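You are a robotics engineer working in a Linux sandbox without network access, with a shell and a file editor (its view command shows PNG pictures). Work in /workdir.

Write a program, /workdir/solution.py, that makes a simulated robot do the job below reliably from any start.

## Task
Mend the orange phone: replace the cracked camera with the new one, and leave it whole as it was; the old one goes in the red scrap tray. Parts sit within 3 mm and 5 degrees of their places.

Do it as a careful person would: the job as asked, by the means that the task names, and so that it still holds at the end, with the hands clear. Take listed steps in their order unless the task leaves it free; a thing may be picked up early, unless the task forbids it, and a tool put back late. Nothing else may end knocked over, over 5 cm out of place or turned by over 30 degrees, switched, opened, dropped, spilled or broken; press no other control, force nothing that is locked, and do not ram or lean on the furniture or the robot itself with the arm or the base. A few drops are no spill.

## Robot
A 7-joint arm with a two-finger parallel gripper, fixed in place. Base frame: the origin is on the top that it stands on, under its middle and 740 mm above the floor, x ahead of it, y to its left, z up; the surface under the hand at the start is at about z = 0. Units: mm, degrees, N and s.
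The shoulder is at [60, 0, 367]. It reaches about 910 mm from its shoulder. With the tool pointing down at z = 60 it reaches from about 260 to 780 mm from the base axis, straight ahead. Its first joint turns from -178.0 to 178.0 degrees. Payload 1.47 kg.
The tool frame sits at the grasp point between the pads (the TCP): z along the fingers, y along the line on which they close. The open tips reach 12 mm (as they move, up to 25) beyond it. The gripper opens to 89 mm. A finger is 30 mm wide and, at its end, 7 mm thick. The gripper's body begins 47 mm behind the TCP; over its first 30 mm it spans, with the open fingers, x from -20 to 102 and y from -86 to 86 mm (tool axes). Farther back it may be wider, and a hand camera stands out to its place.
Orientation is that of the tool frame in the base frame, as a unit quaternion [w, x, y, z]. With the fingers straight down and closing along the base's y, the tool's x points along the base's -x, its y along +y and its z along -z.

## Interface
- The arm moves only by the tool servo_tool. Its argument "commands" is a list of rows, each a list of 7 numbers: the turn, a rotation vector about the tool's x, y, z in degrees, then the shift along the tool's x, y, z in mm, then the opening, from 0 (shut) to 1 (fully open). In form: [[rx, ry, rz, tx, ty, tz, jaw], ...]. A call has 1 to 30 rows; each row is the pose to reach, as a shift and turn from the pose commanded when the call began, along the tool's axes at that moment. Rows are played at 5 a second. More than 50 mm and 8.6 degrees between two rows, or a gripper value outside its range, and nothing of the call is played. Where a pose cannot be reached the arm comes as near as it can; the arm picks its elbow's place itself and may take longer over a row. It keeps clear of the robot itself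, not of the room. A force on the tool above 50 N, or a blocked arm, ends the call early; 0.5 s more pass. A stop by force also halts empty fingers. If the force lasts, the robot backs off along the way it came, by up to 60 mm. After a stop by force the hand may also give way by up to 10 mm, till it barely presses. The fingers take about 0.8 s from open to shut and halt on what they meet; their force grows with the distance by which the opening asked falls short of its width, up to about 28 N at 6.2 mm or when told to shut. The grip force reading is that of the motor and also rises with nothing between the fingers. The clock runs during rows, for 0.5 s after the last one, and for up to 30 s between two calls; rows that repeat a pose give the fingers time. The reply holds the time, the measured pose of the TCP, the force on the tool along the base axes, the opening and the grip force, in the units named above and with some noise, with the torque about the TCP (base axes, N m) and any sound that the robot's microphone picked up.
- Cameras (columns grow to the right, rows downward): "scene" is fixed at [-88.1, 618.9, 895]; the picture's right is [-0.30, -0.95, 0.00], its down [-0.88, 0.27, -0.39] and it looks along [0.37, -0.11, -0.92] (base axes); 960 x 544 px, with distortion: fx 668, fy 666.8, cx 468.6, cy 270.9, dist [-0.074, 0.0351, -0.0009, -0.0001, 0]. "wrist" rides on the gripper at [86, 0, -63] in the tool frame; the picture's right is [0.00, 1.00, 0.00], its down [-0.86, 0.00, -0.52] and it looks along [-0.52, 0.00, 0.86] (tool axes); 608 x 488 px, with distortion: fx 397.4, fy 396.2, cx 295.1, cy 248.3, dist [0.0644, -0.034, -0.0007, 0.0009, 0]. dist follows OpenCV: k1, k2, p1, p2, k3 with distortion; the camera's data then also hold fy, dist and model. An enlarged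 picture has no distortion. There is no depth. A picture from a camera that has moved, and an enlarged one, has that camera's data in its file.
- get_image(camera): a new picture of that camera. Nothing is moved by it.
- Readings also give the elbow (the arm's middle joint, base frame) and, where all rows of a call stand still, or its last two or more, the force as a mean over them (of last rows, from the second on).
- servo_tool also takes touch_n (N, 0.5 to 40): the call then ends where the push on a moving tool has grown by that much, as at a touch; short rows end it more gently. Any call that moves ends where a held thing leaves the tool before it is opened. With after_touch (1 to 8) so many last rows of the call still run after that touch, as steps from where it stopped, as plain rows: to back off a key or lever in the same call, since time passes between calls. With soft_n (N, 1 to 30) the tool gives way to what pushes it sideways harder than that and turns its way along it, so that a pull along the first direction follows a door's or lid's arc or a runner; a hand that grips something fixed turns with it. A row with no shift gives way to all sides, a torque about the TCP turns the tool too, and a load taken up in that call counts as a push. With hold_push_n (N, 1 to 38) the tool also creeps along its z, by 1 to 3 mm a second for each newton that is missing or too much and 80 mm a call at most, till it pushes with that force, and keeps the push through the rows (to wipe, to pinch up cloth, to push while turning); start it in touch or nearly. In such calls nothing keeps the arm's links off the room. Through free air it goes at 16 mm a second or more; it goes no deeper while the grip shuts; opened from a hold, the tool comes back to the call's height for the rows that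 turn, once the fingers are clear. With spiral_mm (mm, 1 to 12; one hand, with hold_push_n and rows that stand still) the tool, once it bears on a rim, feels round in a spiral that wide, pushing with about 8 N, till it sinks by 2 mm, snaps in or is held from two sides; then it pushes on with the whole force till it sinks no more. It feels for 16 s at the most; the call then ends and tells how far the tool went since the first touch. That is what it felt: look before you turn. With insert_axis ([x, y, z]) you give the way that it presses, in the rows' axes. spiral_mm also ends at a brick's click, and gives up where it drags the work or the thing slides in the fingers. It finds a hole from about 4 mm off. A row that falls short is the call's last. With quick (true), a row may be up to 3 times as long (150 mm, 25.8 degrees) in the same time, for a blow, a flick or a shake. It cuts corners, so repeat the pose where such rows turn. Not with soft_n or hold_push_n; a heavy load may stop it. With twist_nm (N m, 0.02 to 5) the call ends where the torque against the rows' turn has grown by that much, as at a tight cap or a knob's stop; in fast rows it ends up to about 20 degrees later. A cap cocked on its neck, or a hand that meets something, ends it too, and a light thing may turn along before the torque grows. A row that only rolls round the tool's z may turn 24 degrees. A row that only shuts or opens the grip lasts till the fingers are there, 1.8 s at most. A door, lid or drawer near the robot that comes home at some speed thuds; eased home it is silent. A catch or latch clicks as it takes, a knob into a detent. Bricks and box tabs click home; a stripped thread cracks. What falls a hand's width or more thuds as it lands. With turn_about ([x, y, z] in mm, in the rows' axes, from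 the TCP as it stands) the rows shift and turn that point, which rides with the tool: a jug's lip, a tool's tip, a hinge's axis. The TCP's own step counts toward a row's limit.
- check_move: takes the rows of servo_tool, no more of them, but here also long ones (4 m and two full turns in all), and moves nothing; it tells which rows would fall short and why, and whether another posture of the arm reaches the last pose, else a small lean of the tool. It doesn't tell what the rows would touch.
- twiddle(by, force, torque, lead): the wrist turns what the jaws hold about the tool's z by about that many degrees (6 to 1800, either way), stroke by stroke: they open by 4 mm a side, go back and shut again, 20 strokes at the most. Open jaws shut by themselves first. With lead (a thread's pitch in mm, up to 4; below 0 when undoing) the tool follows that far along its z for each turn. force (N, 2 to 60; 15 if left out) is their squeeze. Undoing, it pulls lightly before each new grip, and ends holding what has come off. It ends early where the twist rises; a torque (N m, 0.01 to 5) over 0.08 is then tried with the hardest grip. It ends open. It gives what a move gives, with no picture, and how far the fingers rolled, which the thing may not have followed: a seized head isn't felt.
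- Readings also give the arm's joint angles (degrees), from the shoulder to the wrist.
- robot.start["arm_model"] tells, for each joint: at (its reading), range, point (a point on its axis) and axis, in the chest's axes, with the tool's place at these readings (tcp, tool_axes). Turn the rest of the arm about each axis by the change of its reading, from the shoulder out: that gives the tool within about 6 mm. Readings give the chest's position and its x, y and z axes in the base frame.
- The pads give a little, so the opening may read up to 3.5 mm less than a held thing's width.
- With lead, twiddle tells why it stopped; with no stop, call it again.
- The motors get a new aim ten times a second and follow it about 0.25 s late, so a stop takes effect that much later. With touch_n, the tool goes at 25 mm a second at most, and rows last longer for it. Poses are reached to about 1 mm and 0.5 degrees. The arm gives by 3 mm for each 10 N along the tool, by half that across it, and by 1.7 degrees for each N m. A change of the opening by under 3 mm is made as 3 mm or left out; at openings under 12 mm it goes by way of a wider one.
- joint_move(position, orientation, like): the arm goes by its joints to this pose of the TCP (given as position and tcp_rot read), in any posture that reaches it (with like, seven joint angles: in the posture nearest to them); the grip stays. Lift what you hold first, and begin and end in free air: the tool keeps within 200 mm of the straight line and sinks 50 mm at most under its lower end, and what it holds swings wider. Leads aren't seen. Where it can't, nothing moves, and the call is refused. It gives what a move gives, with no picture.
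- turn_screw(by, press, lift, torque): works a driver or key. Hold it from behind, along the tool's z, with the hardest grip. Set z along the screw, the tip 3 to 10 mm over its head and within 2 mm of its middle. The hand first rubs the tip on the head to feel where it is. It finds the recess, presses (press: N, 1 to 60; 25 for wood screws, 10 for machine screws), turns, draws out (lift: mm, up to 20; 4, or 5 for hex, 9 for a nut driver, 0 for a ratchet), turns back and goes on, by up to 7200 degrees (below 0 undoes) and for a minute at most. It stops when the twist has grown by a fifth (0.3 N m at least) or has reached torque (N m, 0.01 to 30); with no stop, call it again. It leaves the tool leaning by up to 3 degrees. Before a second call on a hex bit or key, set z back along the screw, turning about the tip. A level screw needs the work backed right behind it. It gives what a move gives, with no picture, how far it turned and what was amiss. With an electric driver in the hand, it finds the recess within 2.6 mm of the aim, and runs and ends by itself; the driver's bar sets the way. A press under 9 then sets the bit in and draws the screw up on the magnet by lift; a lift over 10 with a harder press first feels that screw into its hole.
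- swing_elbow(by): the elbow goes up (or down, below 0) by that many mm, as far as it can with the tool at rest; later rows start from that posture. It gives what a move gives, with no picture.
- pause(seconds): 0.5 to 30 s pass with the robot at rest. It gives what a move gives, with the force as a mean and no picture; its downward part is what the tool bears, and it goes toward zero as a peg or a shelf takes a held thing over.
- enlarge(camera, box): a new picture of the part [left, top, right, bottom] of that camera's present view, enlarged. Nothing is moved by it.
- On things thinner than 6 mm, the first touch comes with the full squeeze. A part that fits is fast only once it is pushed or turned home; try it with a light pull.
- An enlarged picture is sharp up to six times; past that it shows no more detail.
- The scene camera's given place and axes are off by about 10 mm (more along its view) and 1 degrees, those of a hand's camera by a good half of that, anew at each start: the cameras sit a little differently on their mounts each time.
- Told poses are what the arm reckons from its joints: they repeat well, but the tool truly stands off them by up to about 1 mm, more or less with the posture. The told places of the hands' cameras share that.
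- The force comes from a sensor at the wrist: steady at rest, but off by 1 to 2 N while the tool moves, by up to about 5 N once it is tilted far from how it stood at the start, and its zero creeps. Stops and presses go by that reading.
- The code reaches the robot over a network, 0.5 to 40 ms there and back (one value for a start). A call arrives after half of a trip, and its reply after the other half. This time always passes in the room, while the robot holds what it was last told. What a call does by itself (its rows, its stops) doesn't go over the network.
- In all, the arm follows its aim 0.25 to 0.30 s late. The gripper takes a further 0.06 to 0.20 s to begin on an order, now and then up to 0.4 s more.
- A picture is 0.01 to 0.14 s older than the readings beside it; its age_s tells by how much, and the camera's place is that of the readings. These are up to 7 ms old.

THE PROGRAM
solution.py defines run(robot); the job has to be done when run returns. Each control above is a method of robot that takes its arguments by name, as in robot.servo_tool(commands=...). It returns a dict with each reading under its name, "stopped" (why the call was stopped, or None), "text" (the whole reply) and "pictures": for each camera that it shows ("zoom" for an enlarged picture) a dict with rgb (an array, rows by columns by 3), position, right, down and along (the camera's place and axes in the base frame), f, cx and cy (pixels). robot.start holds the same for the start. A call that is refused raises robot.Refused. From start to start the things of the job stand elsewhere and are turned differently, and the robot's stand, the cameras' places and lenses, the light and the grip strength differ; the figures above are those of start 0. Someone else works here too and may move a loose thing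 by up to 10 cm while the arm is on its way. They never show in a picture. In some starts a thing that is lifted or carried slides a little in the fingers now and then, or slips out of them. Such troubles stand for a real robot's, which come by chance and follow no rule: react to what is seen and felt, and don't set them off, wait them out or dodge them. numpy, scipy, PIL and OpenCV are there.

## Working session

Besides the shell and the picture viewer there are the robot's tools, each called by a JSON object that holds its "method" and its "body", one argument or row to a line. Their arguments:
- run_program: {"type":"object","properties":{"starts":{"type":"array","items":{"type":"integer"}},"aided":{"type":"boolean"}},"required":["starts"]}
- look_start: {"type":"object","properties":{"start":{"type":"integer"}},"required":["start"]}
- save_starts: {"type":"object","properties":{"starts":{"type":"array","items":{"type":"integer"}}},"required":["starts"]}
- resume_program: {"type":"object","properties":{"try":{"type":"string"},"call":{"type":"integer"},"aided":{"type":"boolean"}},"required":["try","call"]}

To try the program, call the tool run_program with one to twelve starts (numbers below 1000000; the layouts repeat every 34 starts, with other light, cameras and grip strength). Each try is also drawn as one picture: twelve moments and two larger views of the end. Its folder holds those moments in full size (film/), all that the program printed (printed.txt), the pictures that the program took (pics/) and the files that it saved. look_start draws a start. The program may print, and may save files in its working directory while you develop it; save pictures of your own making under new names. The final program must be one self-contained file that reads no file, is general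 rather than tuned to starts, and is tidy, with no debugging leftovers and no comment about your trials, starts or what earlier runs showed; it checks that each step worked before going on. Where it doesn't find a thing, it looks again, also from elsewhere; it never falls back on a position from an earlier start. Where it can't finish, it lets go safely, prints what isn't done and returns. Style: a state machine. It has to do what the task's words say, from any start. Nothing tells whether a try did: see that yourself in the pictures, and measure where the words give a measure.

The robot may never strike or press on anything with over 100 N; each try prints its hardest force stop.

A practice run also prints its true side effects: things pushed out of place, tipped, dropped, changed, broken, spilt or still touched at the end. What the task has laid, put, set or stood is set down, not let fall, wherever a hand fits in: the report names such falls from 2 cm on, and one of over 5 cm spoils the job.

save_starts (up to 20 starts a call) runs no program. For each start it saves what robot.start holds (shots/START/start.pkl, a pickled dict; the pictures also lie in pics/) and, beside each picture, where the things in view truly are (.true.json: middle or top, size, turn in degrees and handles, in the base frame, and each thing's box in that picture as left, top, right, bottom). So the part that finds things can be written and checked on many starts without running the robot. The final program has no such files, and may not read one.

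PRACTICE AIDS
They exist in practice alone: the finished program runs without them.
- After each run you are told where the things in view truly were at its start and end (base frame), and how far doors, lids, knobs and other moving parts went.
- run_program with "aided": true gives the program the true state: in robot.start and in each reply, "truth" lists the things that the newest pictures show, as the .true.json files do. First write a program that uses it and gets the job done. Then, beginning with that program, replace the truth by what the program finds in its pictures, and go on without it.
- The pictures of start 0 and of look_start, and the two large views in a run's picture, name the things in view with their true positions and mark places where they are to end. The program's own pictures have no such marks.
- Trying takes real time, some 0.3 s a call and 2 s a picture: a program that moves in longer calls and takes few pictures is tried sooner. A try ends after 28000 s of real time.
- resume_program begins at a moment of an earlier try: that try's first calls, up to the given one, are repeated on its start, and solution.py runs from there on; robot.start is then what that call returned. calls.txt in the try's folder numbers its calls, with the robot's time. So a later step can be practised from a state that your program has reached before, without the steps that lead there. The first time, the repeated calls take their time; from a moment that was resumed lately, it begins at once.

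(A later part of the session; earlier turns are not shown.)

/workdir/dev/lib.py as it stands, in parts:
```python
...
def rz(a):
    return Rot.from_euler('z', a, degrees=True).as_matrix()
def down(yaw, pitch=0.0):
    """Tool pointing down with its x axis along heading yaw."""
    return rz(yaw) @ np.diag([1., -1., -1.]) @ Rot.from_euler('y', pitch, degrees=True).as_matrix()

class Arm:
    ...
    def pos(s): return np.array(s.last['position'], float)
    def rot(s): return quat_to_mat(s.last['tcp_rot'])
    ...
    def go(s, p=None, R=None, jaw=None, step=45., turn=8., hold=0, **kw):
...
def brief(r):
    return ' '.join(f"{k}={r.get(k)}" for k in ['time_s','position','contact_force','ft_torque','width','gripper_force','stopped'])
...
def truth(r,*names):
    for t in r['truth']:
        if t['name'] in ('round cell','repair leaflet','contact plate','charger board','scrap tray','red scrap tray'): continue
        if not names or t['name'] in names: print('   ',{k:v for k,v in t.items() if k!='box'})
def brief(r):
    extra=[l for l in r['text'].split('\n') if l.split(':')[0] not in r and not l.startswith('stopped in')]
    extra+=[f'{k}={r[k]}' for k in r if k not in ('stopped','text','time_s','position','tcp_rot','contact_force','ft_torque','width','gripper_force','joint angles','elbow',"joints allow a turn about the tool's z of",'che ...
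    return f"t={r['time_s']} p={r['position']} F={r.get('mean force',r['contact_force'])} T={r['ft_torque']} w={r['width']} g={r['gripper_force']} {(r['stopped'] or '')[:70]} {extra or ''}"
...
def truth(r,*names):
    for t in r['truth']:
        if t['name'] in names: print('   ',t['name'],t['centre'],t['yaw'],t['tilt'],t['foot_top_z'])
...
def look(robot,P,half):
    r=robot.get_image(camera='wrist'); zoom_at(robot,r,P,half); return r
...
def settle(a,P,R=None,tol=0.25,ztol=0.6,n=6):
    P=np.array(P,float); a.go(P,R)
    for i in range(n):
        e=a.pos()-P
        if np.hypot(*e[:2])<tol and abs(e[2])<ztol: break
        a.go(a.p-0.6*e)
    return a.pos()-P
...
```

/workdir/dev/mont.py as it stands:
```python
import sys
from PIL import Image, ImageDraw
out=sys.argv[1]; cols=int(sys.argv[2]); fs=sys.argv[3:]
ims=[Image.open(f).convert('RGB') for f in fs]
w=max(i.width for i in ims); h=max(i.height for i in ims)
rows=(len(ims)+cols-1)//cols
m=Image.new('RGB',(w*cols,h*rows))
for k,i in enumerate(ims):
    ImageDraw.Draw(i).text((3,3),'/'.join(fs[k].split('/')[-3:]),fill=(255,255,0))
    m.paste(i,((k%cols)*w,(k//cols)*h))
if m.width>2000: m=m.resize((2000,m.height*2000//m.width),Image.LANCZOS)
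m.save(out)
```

{"method": "resume_program", "body": {
  "try": "006_start0",
  "call": 97,
  "aided": true
}}

```text
start 0: the program ran to its end; ended at 147 s after 42 calls; force stops 0; side effects: mend board is still touched; mend main camera is still touched; picture: runs/012_start0/film.png
truly, at the start (base frame, mm): opened chassis middle [220.0, 520.0, 23.0], turned -90.0 degrees; rear shell middle [220.0, 520.0, 30.0], turned -90.0 degrees; new camera middle [312.0, 568.0, 2.0], turned 46.0 degrees; bumper case middle [220.0, 520.0, 31.0], turned -90.0 degrees; red scrap tray top [275.0, 665.0, 4.0], turned -90.0 degrees; round cell middle [185.0, 130.0, 35.0], turned -90.0 degrees; round cell middle [237.0, 130.0, 35.0], turned -40.0 degrees
truly, at the end (base frame, mm): opened chassis middle [220.0, 520.0, 23.0], turned -90.0 degrees; customer board middle [257.0, 520.0, 26.0], turned -90.0 degrees; lower board middle [172.0, 520.0, 26.0], turned -90.0 degrees; fitted battery middle [209.0, 520.0, 28.0], turned -90.0 degrees; lens bracket middle [70.0, 501.0, 3.0], turned -90.0 degrees; top shield middle [120.0, 500.0, 5.0], turned -90.0 degrees; speaker box middle [172.0, 520.0, 29.0], turned -90.0 degrees; rear shell middle [219.0, 410.0, 7.0], turned -90.0 degrees; new camera middle [268.0, 535.0, 29.0], turned 90.0 degrees; second camera middle [268.0, 520.0, 29.0], turned -90.0 degrees; third camera middle [268.0, 506.0, 29.0], turned -90.0 degrees; chip can middle [246.0, 532.0, 29.0], turned -90.0 degrees; sim reader middle [246.0, 508.0, 29.0], turned -90.0 degrees; usb socket middle [172.0, 520.0, 29.0], turned -90.0 degrees; audio jack middle [172.0, 503.0, 29.0], turned -90.0 degrees; bumper case middle [220.0, 326.0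, 8.0], turned -90.0 degrees
t=113.7 p=[268.3, 541.3, 53.6] F=[1.29, 0.27, 0.07] T=[-0.02, -0.04, 0.03] w=12.7 g=27.8  
t=116.4 p=[268.3, 540.6, 63.9] F=[-0.1, 0.4, -0.1] T=[-0.05, -0.03, 0.0] w=12.7 g=27.8  pop
t=134.6 p=[316.0, 572.7, 26.8] F=[-0.18, 0.25, 0.11] T=[-0.03, -0.03, 0.01] w=13.2 g=27.9  
t=141.0 p=[268.0, 540.6, 54.5] F=[0.0, -0.5, 0.8] T=[-0.11, -0.04, 0.01] w=13.2 g=28.2 stopped in row 8: the force on the tool changed by as much a 
5 t=142.5 p=[268.1, 540.8, 54.4] F=[-0.93, -2.95, 4.69] T=[-0.12, -0.01, 0.02] w=13.2 g=27.8  
10 t=144.1 p=[268.2, 540.9, 54.4] F=[-1.83, -5.31, 9.26] T=[-0.21, 0.06, 0.04] w=13.2 g=28.3  
15 t=145.6 p=[268.2, 540.9, 54.2] F=[-3.07, -8.26, 14.59] T=[-0.29, 0.04, 0.04] w=13.2 g=28.1  
20 t=147.2 p=[268.2, 540.7, 52.5] F=[-3.68, -11.31, 18.94] T=[-0.46, 0.1, 0.03] w=13.2 g=27.6  snap
th: 13.2
gripper_force: 27.6
joint angles: [79.7, 46.2, -11.7, 99.4, 13.9, 36.3, -29.6]
elbow: [115.0, 241.1, 533.0]
joints allow a turn about the tool's z of: [230.0, -190.0]
chest position: [-0.2, 0.0, 367.0]
chest axes: [[1.0, 0.0, 0.0002], [0.0, 1.0, 0.0004], [-0.0002, -0.0004, 1.0]]
heard: snap
```

```bash
cd /workdir; R=$(ls -d runs/* | tail -1); echo $R; P=$R/pics; python3 dev/mont.py /tmp/b.png 3 $(ls $P/*zoom.png | tail -3); tail -1 $R/calls.txt
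```

```text
runs/012_start0
139 147.2 s servo_tool
```

View /tmp/b.png

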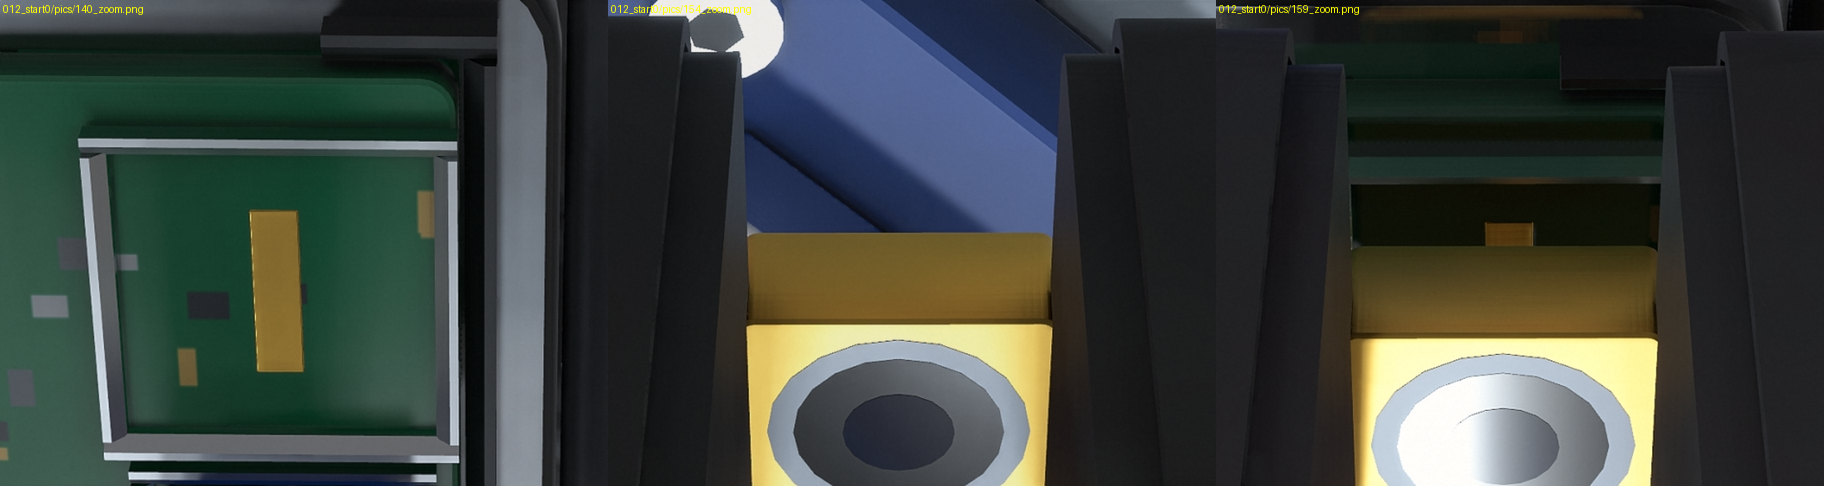

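```bash
cd /workdir; ls runs dev; python3 dev/mont.py /tmp/b.png 2 $(ls runs/009_start17/pics/*zoom.png | head -2); grep -n "" runs/012_start0/calls.txt | sed -n '112,139p' | cut -d: -f2 | tr '\n' ';'
```

```text
dev:
e1.py
lib.py
mont.py

runs:
002_start0
003_start0
004_start0
005_start0
006_start0
007_start0
008_start0
009_start13
009_start17
010_start0
011_start0
012_start0
112 122.4 s servo_tool;113 123.5 s servo_tool;114 125.0 s servo_tool;115 125.0 s get_image;116 125.1 s enlarge;117 126.8 s servo_tool;118 127.8 s servo_tool;119 128.5 s servo_tool;120 129.3 s servo_tool;121 130.0 s servo_tool;122 130.8 s servo_tool;123 131.5 s servo_tool;124 132.3 s servo_tool;125 133.0 s servo_tool;126 134.6 s servo_tool;127 135.5 s servo_tool;128 135.5 s get_image;129 135.6 s enlarge;130 137.3 s servo_tool;131 138.1 s servo_tool;132 138.8 s servo_tool;133 138.9 s get_image;134 138.9 s enlarge;135 141.0 s servo_tool;136 142.5 s servo_tool;137 144.1 s servo_tool;138 145.6 s servo_tool;139 147.2 s servo_tool;
```

View /tmp/b.png

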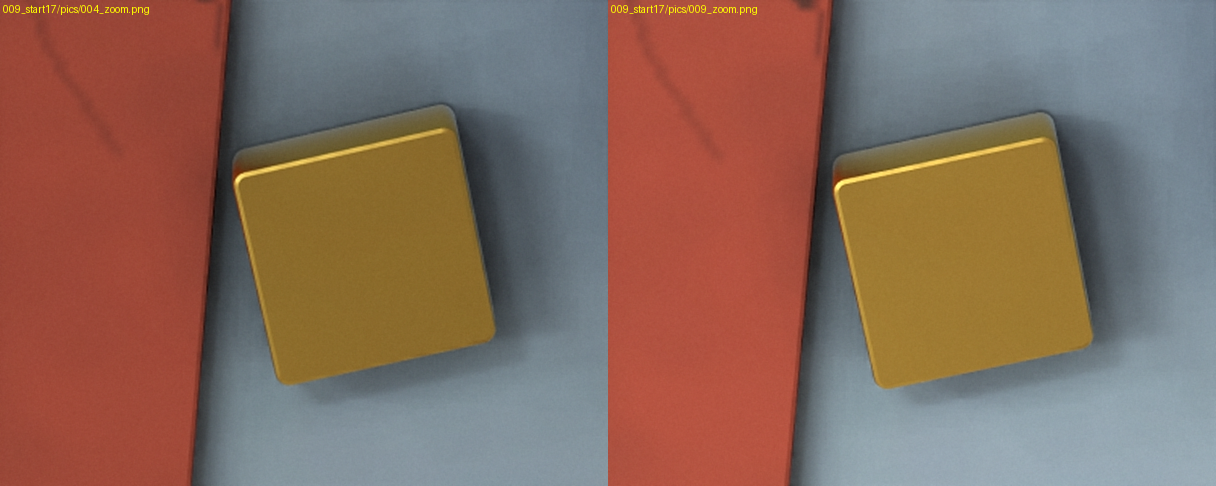

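```bash
cd /workdir; cat >> dev/lib.py <<'EOF'
def press(a,robot,P0,top=30,**kw):
    f=lambda v:np.round(v,1).tolist()
    out=''
    for F in (6,12,18,24,30,36):
        if F>top: break
        r=robot.servo_tool(commands=[[0,0,0,0,0,0,a.jaw]]*5,hold_push_n=F,**kw); a.last=r
        out=f"{F}:{f(a.pos()-P0)} F{f(r['mean force'] if 'mean force' in r else r['contact_force'])} {r.get('heard','')} {(r['stopped'] or '')[:40]}"
        if r.get('heard'): break
    return out
def resync(a,robot):
    r=robot.servo_tool(commands=[[0,0,0,0,0,-8,a.jaw],[0,0,0,0,0,-16,a.jaw]]); h=r.get('heard')
    a.last=r; a.p=a.pos(); return h
EOF
cat > dev/e1.py <<'EOF'
def run(robot):
    a=Arm(robot); a.jaw=0
    f=lambda v:np.round(v,1).tolist()
    r=robot.servo_tool(commands=[[0,0,0,0,0,-5,0.2]]*4); print(brief(r))
    a.jaw=0.2; resync(a,robot); a.R=down(90)
    R=down(180)
    a.go([268,540,100]); a.go([70,500,100],R,jaw=0.65); a.go([70,500.5,35]); settle(a,[70,500.5,25.0]); a.go(jaw=0,hold=2)
    a.go([70,500,80]); a.go([268,520,80]); P0=np.array([268,520,51.8]); a.go(P0+[0,0,12])
    for dx,dy,da,kw in [(0,0,0,{}),(0,0,0,dict(soft_n=1)),(1,0,0,dict(soft_n=2)),(0,1,0,dict(soft_n=2)),(-2,0,0,dict(soft_n=2)),(0,-2,0,dict(soft_n=2)),(0,0,3,dict(soft_n=2)),(0,0,0,dict(soft_n=2))]:
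        settle(a,P0+[dx,dy,7],rz(da)@R)
        r=a.go(a.p-[0,0,10],step=1,touch_n=3); s=f(a.pos()-P0)
        print((dx,dy,da),'touch',s,r.get('heard',''),press(a,robot,P0,**kw),'pull',resync(a,robot)); a.R=a.rot()
    truth(robot.get_image(camera='wrist'),'lens bracket','new camera')
EOF
cat dev/lib.py dev/e1.py > solution.py
```

```text
(no output)
```

{"method": "resume_program", "body": {
  "try": "012_start0",
  "call": 139,
  "aided": true
}}

```text
start 0: the program ran to its end; ended at 238 s after 84 calls; force stops 0; side effects: mend bracket is still touched; picture: runs/013_start0/film.png
truly, at the start (base frame, mm): opened chassis middle [220.0, 520.0, 23.0], turned -90.0 degrees; rear shell middle [220.0, 520.0, 30.0], turned -90.0 degrees; new camera middle [312.0, 568.0, 2.0], turned 46.0 degrees; bumper case middle [220.0, 520.0, 31.0], turned -90.0 degrees; red scrap tray top [275.0, 665.0, 4.0], turned -90.0 degrees; round cell middle [185.0, 130.0, 35.0], turned -90.0 degrees; round cell middle [237.0, 130.0, 35.0], turned -40.0 degrees
truly, at the end (base frame, mm): opened chassis middle [220.0, 520.0, 23.0], turned -90.0 degrees; customer board middle [257.0, 520.0, 26.0], turned -90.0 degrees; lower board middle [172.0, 520.0, 26.0], turned -90.0 degrees; fitted battery middle [209.0, 520.0, 28.0], turned -90.0 degrees; lens bracket middle [268.0, 518.0, 39.0], turned -90.0 degrees; top shield middle [120.0, 500.0, 5.0], turned -90.0 degrees; speaker box middle [172.0, 520.0, 29.0], turned -90.0 degrees; rear shell middle [219.0, 410.0, 7.0], turned -90.0 degrees; new camera middle [268.0, 535.0, 29.0], turned 90.0 degrees; second camera middle [268.0, 520.0, 29.0], turned -90.0 degrees; third camera middle [268.0,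 506.0, 29.0], turned -90.0 degrees; chip can middle [245.0, 532.0, 29.0], turned -90.0 degrees; sim reader middle [246.0, 508.0, 29.0], turned -90.0 degrees; bumper case middle [220.0, 326.0, 8.0], turned -90.0 degrees; cracked camera middle [275.0, 658.0, 6.0], turned -90.0 degrees; red scrap tray top [275.0, 665.0, 4.0], turned -90.0 degrees
t=148.5 p=[267.6, 542.2, 51.0] F=[-0.89, -3.32, 7.04] T=[-0.12, 0.05, 0.04] w=18.5 g=0.2  
(0, 0, 0) touch [0.1, 0.5, 0.6]  6:[0.0, -0.1, -0.6] F[-0.5, -0.7, 4.9] snap  pull pop
(0, 0, 0) touch [0.1, 0.1, 0.8]  12:[0.2, 0.0, -0.5] F[-1.1, -1.8, 10.0] snap  pull pop
(1, 0, 0) touch [0.6, 0.5, 0.6]  12:[0.2, -0.1, -0.3] F[-1.9, -2.4, 9.8] snap  pull pop
(0, 1, 0) touch [0.0, 0.6, 0.9]  6:[0.2, 0.0, -0.3] F[-0.8, -1.9, 4.6] snap  pull pop
(-2, 0, 0) touch [-2.0, 0.4, 1.1]  6:[0.1, 0.0, -0.1] F[0.2, -1.1, 4.8] snap  pull pop
(0, -2, 0) touch [0.0, -1.6, 2.9]  6:[0.2, 0.1, -0.4] F[-0.3, 1.3, 4.1] snap  pull pop
(0, 0, 3) touch [-0.2, 0.6, 0.9]  12:[0.2, 0.0, -0.5] F[-1.6, -2.6, 10.2] snap  pull pop
(0, 0, 0) touch [0.5, 0.5, 0.9]  12:[0.0, -0.1, -0.4] F[-1.8, -2.8, 10.4] snap  pull pop
    lens bracket [268.0, 518.0, 39.0] -90.0 0 [36.0, 42.0]
    new camera [268.0, 535.0, 29.0] 90.0 0 [27.0, 31.0]
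```

```bash
cd /workdir; cat > dev/e1.py <<'EOF'
def run(robot):
    a=Arm(robot); a.jaw=0
    f=lambda v:np.round(v,1).tolist()
    R=down(180)
    def seat(P0,tests,w,up):
        for i,(dx,dy,da) in enumerate(tests):
            settle(a,P0+[dx,dy,up],rz(da)@R)
            r=a.go(a.p-[0,0,up+3],step=1.5,touch_n=3); s=f(a.pos()-P0)
            print((dx,dy,da),'touch',s,r.get('heard',''),press(a,robot,P0,soft_n=2,top=36),end=' ')
            if i<len(tests)-1: print('pull',resync(a,robot)); a.R=a.rot()
        j=(w+9)/88.8
        robot.servo_tool(commands=[[0,0,0,0,0,-3,0]]+[[0,0,0,0,0,-3,j]]*3); a.jaw=j; resync(a,robot); a.R=a.rot(); a.go([a.p[0],a.p[1],95],R); print()
    def fetch(x,y,z,w):
        a.go([x,y,95],R,jaw=(w+9)/88.8); a.go([x,y,z+8]); settle(a,[x,y,z]); a.go(jaw=0,hold=2); a.go([x,y,90])
    seat(np.array([268,520,51.8]),[(0,0,0)],48,7)
    fetch(120.5,500,26.1,54); a.go([257.5,520,80]); print('shield')
    T=[(0,0,0),(1.5,0,0),(0,1.5,0),(0,-1,2),(0,0,0)]
    seat(np.array([257.5,520,50.5]),T,54,12)
    fetch(220,410,26.3,58); a.go([221,520,80]); print('shell')
    seat(np.array([221,520,48.4]),T,58,13)
    fetch(220,325.5,24.2,62); a.go([220,520,80]); print('case')
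    seat(np.array([219.8,520,47.5]),T,62,15)
EOF
cat dev/lib.py dev/e1.py > solution.py
```

```text
(no output)
```

{"method": "resume_program", "body": {
  "try": "013_start0",
  "call": 223,
  "aided": true
}}

```text
start 0: the program ran to its end; ended at 540 s after 258 calls; force stops 1, the hardest at 50 N; side effects: none; picture: runs/014_start0/film.png
truly, at the start (base frame, mm): opened chassis middle [220.0, 520.0, 23.0], turned -90.0 degrees; rear shell middle [220.0, 520.0, 30.0], turned -90.0 degrees; new camera middle [312.0, 568.0, 2.0], turned 46.0 degrees; bumper case middle [220.0, 520.0, 31.0], turned -90.0 degrees; red scrap tray top [275.0, 665.0, 4.0], turned -90.0 degrees; round cell middle [185.0, 130.0, 35.0], turned -90.0 degrees; round cell middle [237.0, 130.0, 35.0], turned -40.0 degrees
truly, at the end (base frame, mm): opened chassis middle [220.0, 520.0, 23.0], turned -90.0 degrees; lower board middle [172.0, 520.0, 26.0], turned -90.0 degrees; top shield middle [255.0, 486.0, 20.0], turned -95.0 degrees; speaker box middle [172.0, 520.0, 29.0], turned -91.0 degrees; rear shell middle [220.0, 506.0, 35.0], turned -102.0 degrees; bumper case middle [220.0, 512.0, 47.0], turned -92.0 degrees; cracked camera middle [275.0, 658.0, 6.0], turned -90.0 degrees; red scrap tray top [275.0, 665.0, 4.0], turned -90.0 degrees; scrap tray middle [275.0, 665.0, 8.0], turned -90.0 degrees; repair leaflet middle [481.0, 493.0, 133.0], turned -79.0 degrees; round cell middle [237.0, 130.0, 35.0], turned -40.0 degrees; round cell middle [185.0, 130.0, 35.0], turned -90.0 degrees; contact plate middle [317.0, 120.0, 19.0], turned -88.0 degrees; round cell middle [237.0, 88.0, 35.0], turned 60.0 degrees; round cell middle [185.0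, 88.0, 35.0], turned 10.0 degrees
(0, 0, 0) touch [0.3, 0.5, 0.9]  12:[0.3, -0.1, -0.6] F[-1.1, -1.9, 9.6] snap  
shield
(0, 0, 0) touch [0.1, 0.4, 0.9]  18:[0.2, -0.1, 0.0] F[-1.4, -1.8, 15.4] snap  pull pop
(1.5, 0, 0) touch [0.7, 0.0, 2.6]  30:[0.2, 0.1, -1.1] F[-1.9, -2.4, 28.0] snap  pull None
(0, 1.5, 0) touch [0.1, 1.0, 0.8]  18:[0.2, 0.1, -1.4] F[-0.8, -2.0, 15.6] snap  pull pop
(0, -1, 2) touch [0.2, -0.2, 0.8]  36:[-0.3, -1.1, -3.7] F[-0.8, -3.0, 32.5]   pull None
(0, 0, 0) touch [0.4, -0.7, 0.9]  36:[1.1, -1.0, -0.4] F[-1.3, -1.3, 34.0]   
shell
(0, 0, 0) touch [0.2, -0.6, 10.5]  36:[-0.7, -0.7, -2.9] F[-1.1, -0.7, 29.0]   pull None
(1.5, 0, 0) touch [2.0, 0.3, 6.2]  36:[1.0, -1.1, -1.2] F[-1.0, -2.4, 34.1]   pull None
(0, 1.5, 0) touch [0.3, 1.2, 0.5]  36:[-0.1, 1.1, -2.1] F[-1.2, -1.4, 34.2]   pull None
(0, -1, 2) touch [0.0, -1.2, 5.0]  36:[0.8, -0.5, -1.2] F[-1.0, -1.5, 34.1]   pull None
(0, 0, 0) touch [-0.2, -0.7, -1.6]  36:[0.0, 0.1, -4.9] F[-0.6, -1.8, 34.1]   
case
(0, 0, 0) touch [0.9, 1.9, 19.2]  36:[1.0, 3.5, 18.1] F[-1.5, -2.5, 34.0]   pull None
(1.5, 0, 0) touch [2.0, -1.7, 17.3]  36:[2.0, -0.8, 16.6] F[-1.4, -2.8, 34.6]   pull None
(0, 1.5, 0) touch [0.2, 1.9, 16.7]  36:[0.3, 2.1, 15.8] F[-1.3, -0.8, 34.1]   pull None
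(0, -1, 2) touch [0.5, -1.9, 15.0]  36:[0.6, -2.0, 14.0] F[-1.1, -2.1, 34.4]   pull None
(0, 0, 0) touch [1.1, -0.3, 13.4]  36:[0.1, -0.2, 9.7] F[-1.5, -2.8, 33.2]
```

```bash
cd /workdir; head -8 runs/014_start0/printed.txt
```

```text
(0, 0, 0) touch [0.3, 0.5, 0.9]  12:[0.3, -0.1, -0.6] F[-1.1, -1.9, 9.6] snap  
shield
(0, 0, 0) touch [0.1, 0.4, 0.9]  18:[0.2, -0.1, 0.0] F[-1.4, -1.8, 15.4] snap  pull pop
(1.5, 0, 0) touch [0.7, 0.0, 2.6]  30:[0.2, 0.1, -1.1] F[-1.9, -2.4, 28.0] snap  pull None
(0, 1.5, 0) touch [0.1, 1.0, 0.8]  18:[0.2, 0.1, -1.4] F[-0.8, -2.0, 15.6] snap  pull pop
(0, -1, 2) touch [0.2, -0.2, 0.8]  36:[-0.3, -1.1, -3.7] F[-0.8, -3.0, 32.5]   pull None
(0, 0, 0) touch [0.4, -0.7, 0.9]  36:[1.1, -1.0, -0.4] F[-1.3, -1.3, 34.0]   
shell
```

```bash
cd /workdir; ls runs/014_start0/film; python3 - <<'EOF'
from PIL import Image
import glob
fs=sorted(glob.glob('/workdir/runs/014_start0/film/*.png'))
m=Image.new('RGB',(400*6,400*2))
for k,f in enumerate(fs):
    im=Image.open(f); s=im.width/960
    m.paste(im.crop((int(390*s),int(200*s),int(560*s),int(370*s))).resize((400,400),Image.LANCZOS),((k%6)*400,(k//6)*400))
m.resize((1800,600)).save('/tmp/a.png')
EOF
```

```text
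00_146s.png
01_161s.png
02_190s.png
03_212s.png
04_237s.png
05_264s.png
06_310s.png
07_344s.png
08_384s.png
09_427s.png
10_499s.png
11_540s.png
```

View /tmp/a.png

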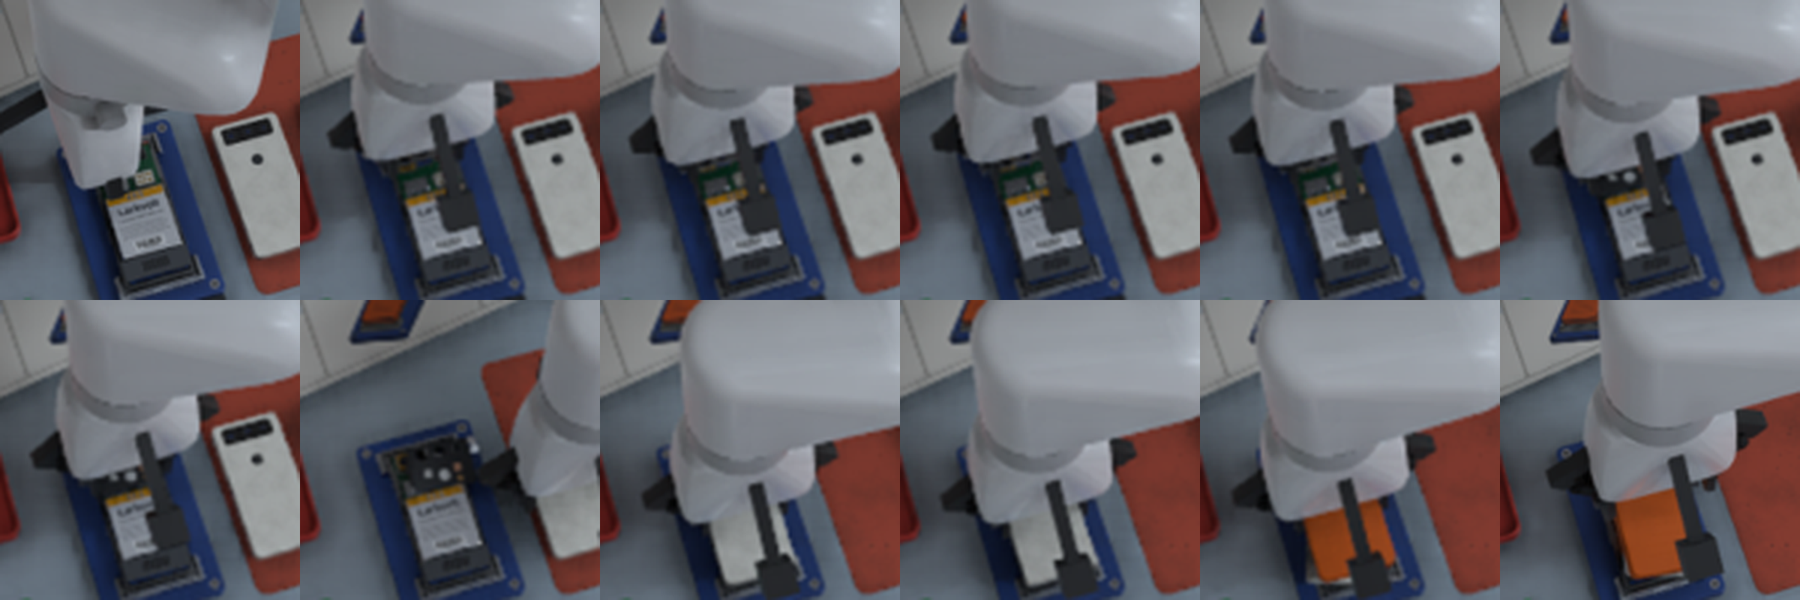

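```bash
cd /workdir; sed -i 's/T=\[(0,0,0),(1.5,0,0),(0,1.5,0),(0,-1,2),(0,0,0)\]/T=[(0,0,0)]/' dev/e1.py; cat >> dev/e1.py <<'EOF'
    a.go([200,520,110]); r=look(robot,[220,520,35],70); truth(r,'bumper case','rear shell','opened chassis')
EOF
cat dev/lib.py dev/e1.py > solution.py
```

```text
(no output)
```

{"method": "resume_program", "body": {
  "try": "013_start0",
  "call": 223,
  "aided": true
}}

```text
start 0: the program ran to its end; ended at 343 s after 97 calls; force stops 2, the hardest at 50 N; side effects: none; picture: runs/015_start0/film.png
truly, at the start (base frame, mm): opened chassis middle [220.0, 520.0, 23.0], turned -90.0 degrees; rear shell middle [220.0, 520.0, 30.0], turned -90.0 degrees; new camera middle [312.0, 568.0, 2.0], turned 46.0 degrees; bumper case middle [220.0, 520.0, 31.0], turned -90.0 degrees; red scrap tray top [275.0, 665.0, 4.0], turned -90.0 degrees; round cell middle [185.0, 130.0, 35.0], turned -90.0 degrees; round cell middle [237.0, 130.0, 35.0], turned -40.0 degrees
truly, at the end (base frame, mm): opened chassis middle [220.0, 520.0, 23.0], turned -90.0 degrees; customer board middle [257.0, 520.0, 26.0], turned -90.0 degrees; lower board middle [172.0, 520.0, 26.0], turned -90.0 degrees; fitted battery middle [209.0, 520.0, 28.0], turned -90.0 degrees; lens bracket middle [268.0, 520.0, 30.0], turned -90.0 degrees; top shield middle [257.0, 520.0, 29.0], turned -90.0 degrees; speaker box middle [172.0, 520.0, 29.0], turned -90.0 degrees; rear shell middle [219.0, 468.0, 21.0], turned -91.0 degrees; new camera middle [268.0, 535.0, 29.0], turned 90.0 degrees; second camera middle [268.0, 520.0, 29.0], turned -90.0 degrees; third camera middle [268.0, 506.0, 29.0], turned -90.0 degrees; chip can middle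 [245.0, 532.0, 29.0], turned -90.0 degrees; sim reader middle [246.0, 508.0, 29.0], turned -90.0 degrees; bumper case middle [218.0, 466.0, 32.0], turned -96.0 degrees; cracked camera middle [275.0, 658.0, 6.0], turned -90.0 degrees; red scrap tray top [275.0, 665.0, 4.0], turned -90.0 degrees
(0, 0, 0) touch [0.5, -0.4, 0.8]  6:[0.1, 0.2, -0.3] F[-1.1, -0.7, 4.8] snap  
shield
(0, 0, 0) touch [-0.1, 0.4, 1.3]  18:[-0.3, -0.1, -0.1] F[-1.3, -2.0, 15.7] snap  
shell
(0, 0, 0) touch [0.3, 0.9, 9.4]  36:[-0.4, -0.5, -5.4] F[-1.6, -2.8, 29.3]   
case
(0, 0, 0) touch [2.1, 7.2, 28.6]  36:[2.9, 22.1, 8.8] F[-2.5, -9.5, 25.6]   
    opened chassis [220.0, 520.0, 23.0] -90.0 0 [20.0, 27.0]
    rear shell [219.0, 468.0, 21.0] -91.0 36 [0.0, 43.0]
    bumper case [218.0, 466.0, 32.0] -96.0 30 [11.0, 53.0]
```

```bash
cd /workdir; sed -n '224,275p' runs/015_start0/calls.txt | cut -d' ' -f1,2 | tr '\n' ';'
cat >> dev/lib.py <<'EOF'
def probe(a,robot,P0,R,tests,up,deep=3):
    f=lambda v:np.round(v,1).tolist()
    for dx,dy,da in tests:
        e=settle(a,P0+[dx,dy,up],rz(da)@R,tol=0.2,n=8); s0=f(a.pos()-P0)
        t0=np.array(robot.pause(seconds=0.5)['ft_torque'])
        r=a.go(a.p-[0,0,up+deep],step=1,touch_n=2)
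        r=a.go(a.p-[0,0,0.8],hold=2)
        print((dx,dy,da),s0,'->',f(a.pos()-P0),f(r['mean force']),np.round(np.array(r['ft_torque'])-t0,2).tolist(),r.get('heard',''))
        a.go(a.p+[0,0,P0[2]+up+1-a.p[2]],step=3)
EOF
cat > dev/e1.py <<'EOF'
def run(robot):
    a=Arm(robot); a.jaw=0
    R=down(180)
    def seat(P0,w,up):
        settle(a,P0+[0,0,up],R)
        r=a.go(a.p-[0,0,up+3],step=1.5,touch_n=3)
        print(press(a,robot,P0,soft_n=2,top=24))
        j=(w+9)/88.8
        robot.servo_tool(commands=[[0,0,0,0,0,-3,0]]+[[0,0,0,0,0,-3,j]]*3); a.jaw=j; resync(a,robot); a.R=a.rot(); a.go([a.p[0],a.p[1],95],R)
    def fetch(x,y,z,w):
        a.go([x,y,95],R,jaw=(w+9)/88.8); a.go([x,y,z+8]); settle(a,[x,y,z]); a.go(jaw=0,hold=2); a.go([x,y,90])
    seat(np.array([268,520,51.8]),48,7)
    fetch(120.5,500,26.1,54); a.go([257.5,520,80])
    seat(np.array([257.5,520,50.5]),54,12)
    fetch(220,410,26.3,58); a.go([221,520,80]); print('shell'); robot.get_image(camera='wrist')
    P0=np.array([221,520,48.4])
    probe(a,robot,P0,R,[(0,0,0),(0,0.5,0),(0,1,0),(0,-0.5,0),(0,-1,0),(0,-1.5,0),(1,0,0),(2,0,0),(-1,0,0),(-2,0,0),(0,0,0.7),(0,0,-0.7),(0,0,0)],12)
EOF
cat dev/lib.py dev/e1.py > solution.py
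```

```text
224 239.2;225 239.9;226 240.7;227 241.4;228 242.2;229 242.9;230 243.8;231 245.6;232 247.2;233 248.9;234 249.9;235 250.6;236 252.0;237 253.1;238 253.8;239 254.6;240 255.3;241 256.1;242 256.8;243 257.6;244 258.3;245 259.9;246 260.9;247 262.3;248 263.0;249 263.8;250 264.5;251 265.2;252 266.0;253 266.8;254 267.5;255 269.8;256 271.4;257 272.9;258 274.5;259 276.0;260 277.0;261 277.9;262 279.2;263 280.1;264 280.9;265 281.6;266 282.4;267 283.1;268 283.9;269 284.6;270 285.4;271 286.9;272 288.0;273 289.1;274 290.0;275 290.8;
```

{"method": "resume_program", "body": {
  "try": "013_start0",
  "call": 223,
  "aided": true
}}

```text
start 0: the program ran to its end; ended at 450 s after 213 calls; force stops 0; side effects: mend cover is still touched; picture: runs/016_start0/film.png
truly, at the start (base frame, mm): opened chassis middle [220.0, 520.0, 23.0], turned -90.0 degrees; rear shell middle [220.0, 520.0, 30.0], turned -90.0 degrees; new camera middle [312.0, 568.0, 2.0], turned 46.0 degrees; bumper case middle [220.0, 520.0, 31.0], turned -90.0 degrees; red scrap tray top [275.0, 665.0, 4.0], turned -90.0 degrees; round cell middle [185.0, 130.0, 35.0], turned -90.0 degrees; round cell middle [237.0, 130.0, 35.0], turned -40.0 degrees
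truly, at the end (base frame, mm): opened chassis middle [220.0, 520.0, 23.0], turned -90.0 degrees; lower board middle [172.0, 520.0, 26.0], turned -90.0 degrees; rear shell middle [220.0, 520.0, 42.0], turned -90.0 degrees; bumper case middle [220.0, 326.0, 8.0], turned -90.0 degrees; cracked camera middle [275.0, 658.0, 6.0], turned -90.0 degrees; red scrap tray top [275.0, 665.0, 4.0], turned -90.0 degrees; scrap tray middle [275.0, 665.0, 8.0], turned -90.0 degrees; repair leaflet middle [481.0, 493.0, 133.0], turned -79.0 degrees; round cell middle [237.0, 130.0, 35.0], turned -40.0 degrees; round cell middle [185.0, 130.0, 35.0], turned -90.0 degrees; contact plate middle [317.0, 120.0, 19.0], turned -88.0 degrees; round cell middle [237.0, 88.0, 35.0], turned 60.0 degrees; round cell middle [185.0, 88.0, 35.0], turned 10.0 degrees
6:[0.1, 0.2, -0.3] F[-1.1, -0.7, 4.8] snap 
18:[-0.3, -0.1, -0.1] F[-1.3, -2.0, 15.7] snap 
shell
(0, 0, 0) [0.4, 0.2, 12.1] -> [-0.4, 0.3, 1.4] [-0.8, -0.7, 2.5] [0.06, 0.05, 0.0] 
(0, 0.5, 0) [-0.9, 0.6, 11.5] -> [-0.6, 0.4, 1.5] [-0.6, -0.6, 2.6] [-0.05, -0.04, 0.02] 
(0, 1, 0) [0.0, 1.1, 11.7] -> [0.1, 1.3, 8.8] [-0.5, -0.1, 2.0] [-0.08, 0.14, 0.03] 
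(0, -0.5, 0) [0.3, -0.7, 12.4] -> [-0.3, 0.0, 1.7] [-0.6, -0.2, 2.7] [0.12, 0.04, 0.0] 
(0, -1, 0) [0.1, -1.4, 11.9] -> [-0.1, -0.9, 9.0] [-0.6, 0.2, 0.2] [0.01, 0.01, 0.0] 
(0, -1.5, 0) [-0.1, -1.0, 11.8] -> [0.2, -0.8, 9.3] [-0.9, 0.2, -0.1] [0.05, -0.04, -0.02] 
(1, 0, 0) [0.0, 0.0, 11.7] -> [-0.1, -0.3, 2.6] [-2.0, 0.6, 0.0] [-0.03, 0.06, 0.01] 
(2, 0, 0) [2.7, 0.6, 11.5] -> [2.3, 0.9, 9.4] [-0.5, -0.3, 1.8] [0.01, 0.15, 0.03] 
(-1, 0, 0) [-1.5, 0.0, 12.6] -> [-0.9, 0.3, 3.1] [-0.4, 0.4, -0.2] [-0.08, 0.02, 0.0] 
(-2, 0, 0) [-2.1, -0.2, 12.0] -> [-1.1, 0.0, 3.0] [2.0, -0.4, -0.1] [-0.03, -0.06, 0.01] 
(0, 0, 0.7) [-0.6, -0.5, 11.7] -> [-0.3, 0.3, 1.6] [-1.2, -0.3, 2.1] [0.03, -0.05, -0.01] 
(0, 0, -0.7) [0.3, 0.5, 11.8] -> [-0.2, 0.1, 1.7] [-2.5, -0.4, 2.5] [0.05, 0.02, 0.01] 
(0, 0, 0) [0.4, 0.2, 12.2] -> [-0.3, 0.4, 1.6] [-1.2, -1.0, 2.3] [-0.04, -0.04, -0.01]
```

```bash
cd /workdir; tail -1 runs/016_start0/calls.txt
cat > dev/e1.py <<'EOF'
def run(robot):
    a=Arm(robot); a.jaw=0
    R=down(180); f=lambda v:np.round(v,1).tolist()
    def fetch(x,y,z,w):
        a.go([x,y,95],R,jaw=(w+9)/88.8); a.go([x,y,z+8]); settle(a,[x,y,z]); a.go(jaw=0,hold=2); a.go([x,y,90])
    P0=np.array([220.7,520.2,48.4]); w=58
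    for off in ([0,1.4,12],[2.5,-1.2,12]):
        settle(a,P0+off,R); r=a.go(a.p-[0,0,15],step=1.5,touch_n=2); print(f(a.pos()-P0))
        r=robot.servo_tool(commands=[[0,0,0,0,0,0,0]]*3,hold_push_n=8,spiral_mm=3); a.last=r; print(f(a.pos()-P0),r['time_s'],r['contact_force'],r['stopped'],r['text'].split('\n')[-2:]); 
        resync(a,robot); a.R=a.rot(); truth(robot.get_image(camera='wrist'),'rear shell')
    settle(a,P0+[0,0,11],R); r=a.go(a.p-[0,0,15],step=1.5,touch_n=3); print(f(a.pos()-P0))
    print(press(a,robot,P0,soft_n=2,top=36))
    j=(w+9)/88.8
    robot.servo_tool(commands=[[0,0,0,0,0,-3,0]]+[[0,0,0,0,0,-3,j]]*3); a.jaw=j; resync(a,robot); a.R=a.rot(); a.go([a.p[0],a.p[1],95],R)
    fetch(220,325.5,24.2,62); a.go([220,520,80]); print('case')
    P0=np.array([219.8,520,47.5])
    probe(a,robot,P0,R,[(0,0,0),(0,1,0),(0,-1,0),(0,1.6,0),(0,-1.6,0),(1.5,0,0),(-1.5,0,0),(0,0,1),(0,0,0)],13)
    settle(a,P0+[0,0,13],R); r=a.go(a.p-[0,0,15],step=1.5,touch_n=3); print(f(a.pos()-P0))
    print(press(a,robot,P0,soft_n=2,top=36))
EOF
cat dev/lib.py dev/e1.py > solution.py
```

```text
436 449.6 s servo_tool
```

{"method": "resume_program", "body": {
  "try": "016_start0",
  "call": 436,
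  "aided": true
}}

```text
start 0: the program ran to its end; ended at 607 s after 149 calls; force stops 0; side effects: mend case is still touched; picture: runs/017_start0/film.png
truly, at the start (base frame, mm): opened chassis middle [220.0, 520.0, 23.0], turned -90.0 degrees; rear shell middle [220.0, 520.0, 30.0], turned -90.0 degrees; new camera middle [312.0, 568.0, 2.0], turned 46.0 degrees; bumper case middle [220.0, 520.0, 31.0], turned -90.0 degrees; red scrap tray top [275.0, 665.0, 4.0], turned -90.0 degrees; round cell middle [185.0, 130.0, 35.0], turned -90.0 degrees; round cell middle [237.0, 130.0, 35.0], turned -40.0 degrees
truly, at the end (base frame, mm): opened chassis middle [220.0, 520.0, 23.0], turned -90.0 degrees; rear shell middle [220.0, 520.0, 30.0], turned -90.0 degrees; bumper case middle [220.0, 522.0, 35.0], turned -90.0 degrees; cracked camera middle [275.0, 658.0, 6.0], turned -90.0 degrees; red scrap tray top [275.0, 665.0, 4.0], turned -90.0 degrees; scrap tray middle [275.0, 665.0, 8.0], turned -90.0 degrees; repair leaflet middle [481.0, 493.0, 133.0], turned -79.0 degrees; round cell middle [237.0, 130.0, 35.0], turned -40.0 degrees; round cell middle [185.0, 130.0, 35.0], turned -90.0 degrees; contact plate middle [317.0, 120.0, 19.0], turned -88.0 degrees; round cell middle [237.0, 88.0, 35.0], turned 60.0 degrees; round cell middle [185.0, 88.0, 35.0], turned 10.0 degrees
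[0.2, 1.2, 9.0]
[-1.0, 0.3, 1.7] 462.7 [-0.4, -0.7, 0.8] stopped in row 3: it sank and bears again, or is held from two sides; the commanded pose is now the measured one ['chest axes: [[1.0, 0.0, 0.0], [0.0, 1.0, 0.0], [0.0, 0.0, 1.0]]', 'stopped in row 3: it sank and bears again, or is held from two sides; the commanded pose is now the measured one']
    rear shell [219.0, 520.0, 47.0] -90.0 0 [41.0, 53.0]
[2.2, -1.5, 9.4]
[-0.1, -0.5, 1.4] 473.7 [-0.8, -0.4, 1.1] stopped in row 3: it sank and bears again, or is held from two sides; the commanded pose is now the measured one ['chest axes: [[1.0, 0.0, 0.0], [0.0, 1.0, 0.0], [0.0, 0.0, 1.0]]', 'stopped in row 3: it sank and bears again, or is held from two sides; the commanded pose is now the measured one']
    rear shell [220.0, 520.0, 47.0] -90.0 0 [41.0, 52.0]
[-0.2, 0.1, 1.8]
24:[-0.4, -0.4, 0.0] F[-1.2, -3.2, 21.8] snap 
case
(0, 0, 0) [0.0, 0.0, 13.5] -> [-0.3, 0.3, -0.4] [-0.6, -0.4, 2.4] [-0.09, 0.07, 0.0] 
(0, 1, 0) [-0.1, 1.3, 13.2] -> [0.0, 0.8, 9.2] [-0.4, -0.2, 0.6] [0.0, 0.04, 0.0] 
(0, -1, 0) [-0.8, -1.5, 13.0] -> [-0.8, -1.0, 9.1] [-0.4, -0.2, 2.1] [0.03, 0.04, -0.01] 
(0, 1.6, 0) [0.1, 1.7, 13.3] -> [-0.1, 1.5, 9.4] [-0.7, -0.3, 2.4] [-0.1, -0.01, 0.0] 
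(0, -1.6, 0) [0.0, -2.1, 14.2] -> [-0.2, -1.3, 8.9] [-0.8, -0.2, 0.5] [0.04, -0.01, 0.0] 
(1.5, 0, 0) [1.6, 0.1, 13.0] -> [1.5, 0.2, 8.0] [-0.4, -0.4, 2.2] [-0.06, 0.23, 0.06] 
(-1.5, 0, 0) [-1.7, -0.8, 12.0] -> [-1.5, -0.3, 9.1] [-0.6, -0.1, 2.2] [-0.08, 0.0, 0.0] 
(0, 0, 1) [-0.3, 0.0, 13.8] -> [-0.3, 0.1, 9.4] [-0.4, -0.3, 2.3] [0.0, 0.04, 0.0] 
(0, 0, 0) [-0.1, 0.1, 12.8] -> [-0.2, -0.1, 8.0] [-0.6, -0.4, 1.6] [-0.02, 0.09, 0.03] 
[0.1, 0.2, 8.5]
30:[0.0, 1.6, -3.9] F[-2.5, -2.6, 24.3] snap
```

```bash
cd /workdir; sed -n '460,500p' runs/017_start0/calls.txt | cut -d' ' -f1,2 | tr '\n' ';'; tail -3 runs/017_start0/calls.txt
cat > dev/e1.py <<'EOF'
def run(robot):
    a=Arm(robot); a.jaw=0
    R=down(180); f=lambda v:np.round(v,1).tolist()
    def fetch(x,y,z,w):
        a.go([x,y,95],R,jaw=(w+9)/88.8); a.go([x,y,z+8]); settle(a,[x,y,z]); a.go(jaw=0,hold=2); a.go([x,y,90])
    P0=np.array([220.7,520.2,48.4]); w=58
    settle(a,P0+[0,0,11],R); r=a.go(a.p-[0,0,15],step=1.5,touch_n=3); print(f(a.pos()-P0))
    print(press(a,robot,P0,soft_n=2,top=36))
    j=(w+9)/88.8
    robot.servo_tool(commands=[[0,0,0,0,0,-3,0]]+[[0,0,0,0,0,-3,j]]*3); a.jaw=j; resync(a,robot); a.R=a.rot(); a.go([a.p[0],a.p[1],95],R)
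    fetch(220,325.5,24.2,62); a.go([220,520,80]); print('case')
    P0=np.array([219.6,520.1,47.5])
    for dx,dy,da in [(0,0,0),(0,1,0),(1.5,-1,0),(0,0,0.5),(0,0,-0.5),(0,0,1),(-1,0,0),(0,0,0)]:
        settle(a,P0+[dx,dy,12],rz(da)@R); r=a.go(a.p-[0,0,15],step=1.5,touch_n=2); s=f(a.pos()-P0); t=r['time_s']
        r=robot.servo_tool(commands=[[0,0,0,0,0,0,0]]*3,hold_push_n=6,spiral_mm=2.5); a.last=r; print((dx,dy,da),s,f(a.pos()-P0),round(r['time_s']-t,1),r['contact_force'],(r['stopped'] or '')[17:60],r.get('heard',''),end=' '); 
        print(resync(a,robot)); a.R=a.rot()
    truth(robot.get_image(camera='wrist'),'bumper case')
EOF
cat dev/lib.py dev/e1.py > solution.py
```

```text
460 476.2;461 478.4;462 479.9;463 481.5;464 483.0;465 484.6;466 486.1;467 487.1;468 488.0;469 490.3;470 491.4;471 492.1;472 494.3;473 495.2;474 497.5;475 498.3;476 499.0;477 499.8;478 500.5;479 501.3;480 502.3;481 506.1;482 507.2;483 509.0;484 509.7;485 510.5;486 511.2;487 512.0;488 512.7;489 513.5;490 514.4;491 515.2;492 515.9;493 517.0;494 518.8;495 520.0;496 520.9;497 521.6;498 522.4;499 523.1;500 523.9;583 603.6 s servo_tool
584 605.2 s servo_tool
585 606.8 s servo_tool
```

{"method": "resume_program", "body": {
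  "try": "016_start0",
  "call": 436,
  "aided": true
}}

```text
start 0: the program ran to its end; ended at 672 s after 97 calls; force stops 1, the hardest at 54 N; side effects: none; picture: runs/018_start0/film.png
truly, at the start (base frame, mm): opened chassis middle [220.0, 520.0, 23.0], turned -90.0 degrees; rear shell middle [220.0, 520.0, 30.0], turned -90.0 degrees; new camera middle [312.0, 568.0, 2.0], turned 46.0 degrees; bumper case middle [220.0, 520.0, 31.0], turned -90.0 degrees; red scrap tray top [275.0, 665.0, 4.0], turned -90.0 degrees; round cell middle [185.0, 130.0, 35.0], turned -90.0 degrees; round cell middle [237.0, 130.0, 35.0], turned -40.0 degrees
truly, at the end (base frame, mm): opened chassis middle [220.0, 520.0, 23.0], turned -90.0 degrees; customer board middle [257.0, 520.0, 26.0], turned -90.0 degrees; lower board middle [172.0, 520.0, 26.0], turned -90.0 degrees; fitted battery middle [209.0, 520.0, 28.0], turned -90.0 degrees; top shield middle [257.0, 520.0, 29.0], turned -90.0 degrees; speaker box middle [172.0, 520.0, 29.0], turned -90.0 degrees; rear shell middle [220.0, 472.0, 21.0], turned -90.0 degrees; chip can middle [245.0, 532.0, 29.0], turned -90.0 degrees; sim reader middle [246.0, 508.0, 29.0], turned -90.0 degrees; bumper case middle [220.0, 466.0, 26.0], turned -90.0 degrees; cracked camera middle [275.0, 658.0, 6.0], turned -90.0 degrees; red scrap tray top [275.0, 665.0, 4.0], turned -90.0 degrees; scrap tray middle [275.0, 665.0, 8.0], turned -90.0 degrees; repair leaflet middle [481.0, 493.0, 133.0], turned -79.0 degrees; round cell middle [237.0, 130.0, 35.0], turned -40.0 degrees; round cell middle [185.0, 130.0, 35.0], turned -90.0 degrees
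[-0.1, 0.2, 1.5]
24:[-0.5, -0.3, 0.4] F[-1.9, -2.7, 21.5] snap 
case
(0, 0, 0) [2.8, 8.7, 29.0] [1.9, 9.2, 8.9] 18.7 [1.8, -2.5, 5.9]   None
(0, 1, 0) [0.2, 1.3, 8.6] [0.7, 1.2, 8.6] 17.1 [-0.1, -1.3, 6.6]   None
(1.5, -1, 0) [1.2, -0.7, 8.8] [-2.1, 0.2, 8.6] 17.1 [1.0, -5.1, 8.1]   None
(0, 0, 0.5) [-0.1, 0.3, 8.9] [0.2, -0.4, 8.9] 17.1 [-1.1, 2.3, 6.0]   None
(0, 0, -0.5) [-0.3, -0.1, 8.6] [3.3, 0.2, 8.9] 17.2 [-1.9, 3.8, 4.8]   None
(0, 0, 1) [0.0, -0.4, 8.6] [1.6, 0.7, 8.6] 17.2 [-4.4, -2.2, 7.1]   None
(-1, 0, 0) [-0.7, -0.2, 9.0] [-0.3, 0.1, 8.9] 17.2 [-3.3, 0.8, 5.0]   None
(0, 0, 0) [-0.2, 0.1, 8.8] [0.7, 0.7, 8.8] 17.2 [-2.2, 1.5, 5.0]   None
    bumper case [220.0, 466.0, 26.0] -90.0 45 [0.0, 52.0]
```

```bash
cd /workdir
cat > dev/e1.py <<'EOF'
def run(robot):
    a=Arm(robot); a.jaw=0
    R=down(180); f=lambda v:np.round(v,1).tolist()
    def fetch(x,y,z,w):
        a.go([x,y,95],R,jaw=(w+9)/88.8); a.go([x,y,z+8]); settle(a,[x,y,z]); a.go(jaw=0,hold=2); a.go([x,y,90])
    P0=np.array([220.7,520.2,48.4]); w=58
    settle(a,P0+[0,0,11],R); r=a.go(a.p-[0,0,15],step=1.5,touch_n=3); print(f(a.pos()-P0))
    print(press(a,robot,P0,soft_n=2,top=36)); truth(a.last,'rear shell')
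    j=(w+9)/88.8
    r=robot.servo_tool(commands=[[0,0,0,0,0,-3,0]]+[[0,0,0,0,0,-3,j]]*3); print(brief(r)); truth(r,'rear shell')
    a.jaw=j; resync(a,robot); print(brief(a.last)); truth(a.last,'rear shell'); a.R=a.rot(); a.go([a.p[0],a.p[1],95],R); print(brief(a.last)); truth(a.last,'rear shell')
    fetch(220,325.5,24.2,62); print(brief(a.last)); truth(a.last,'rear shell'); a.go([220,520,80]); print(brief(a.last)); truth(a.last,'rear shell','bumper case')
EOF
cat dev/lib.py dev/e1.py > solution.py
```

```text
(no output)
```

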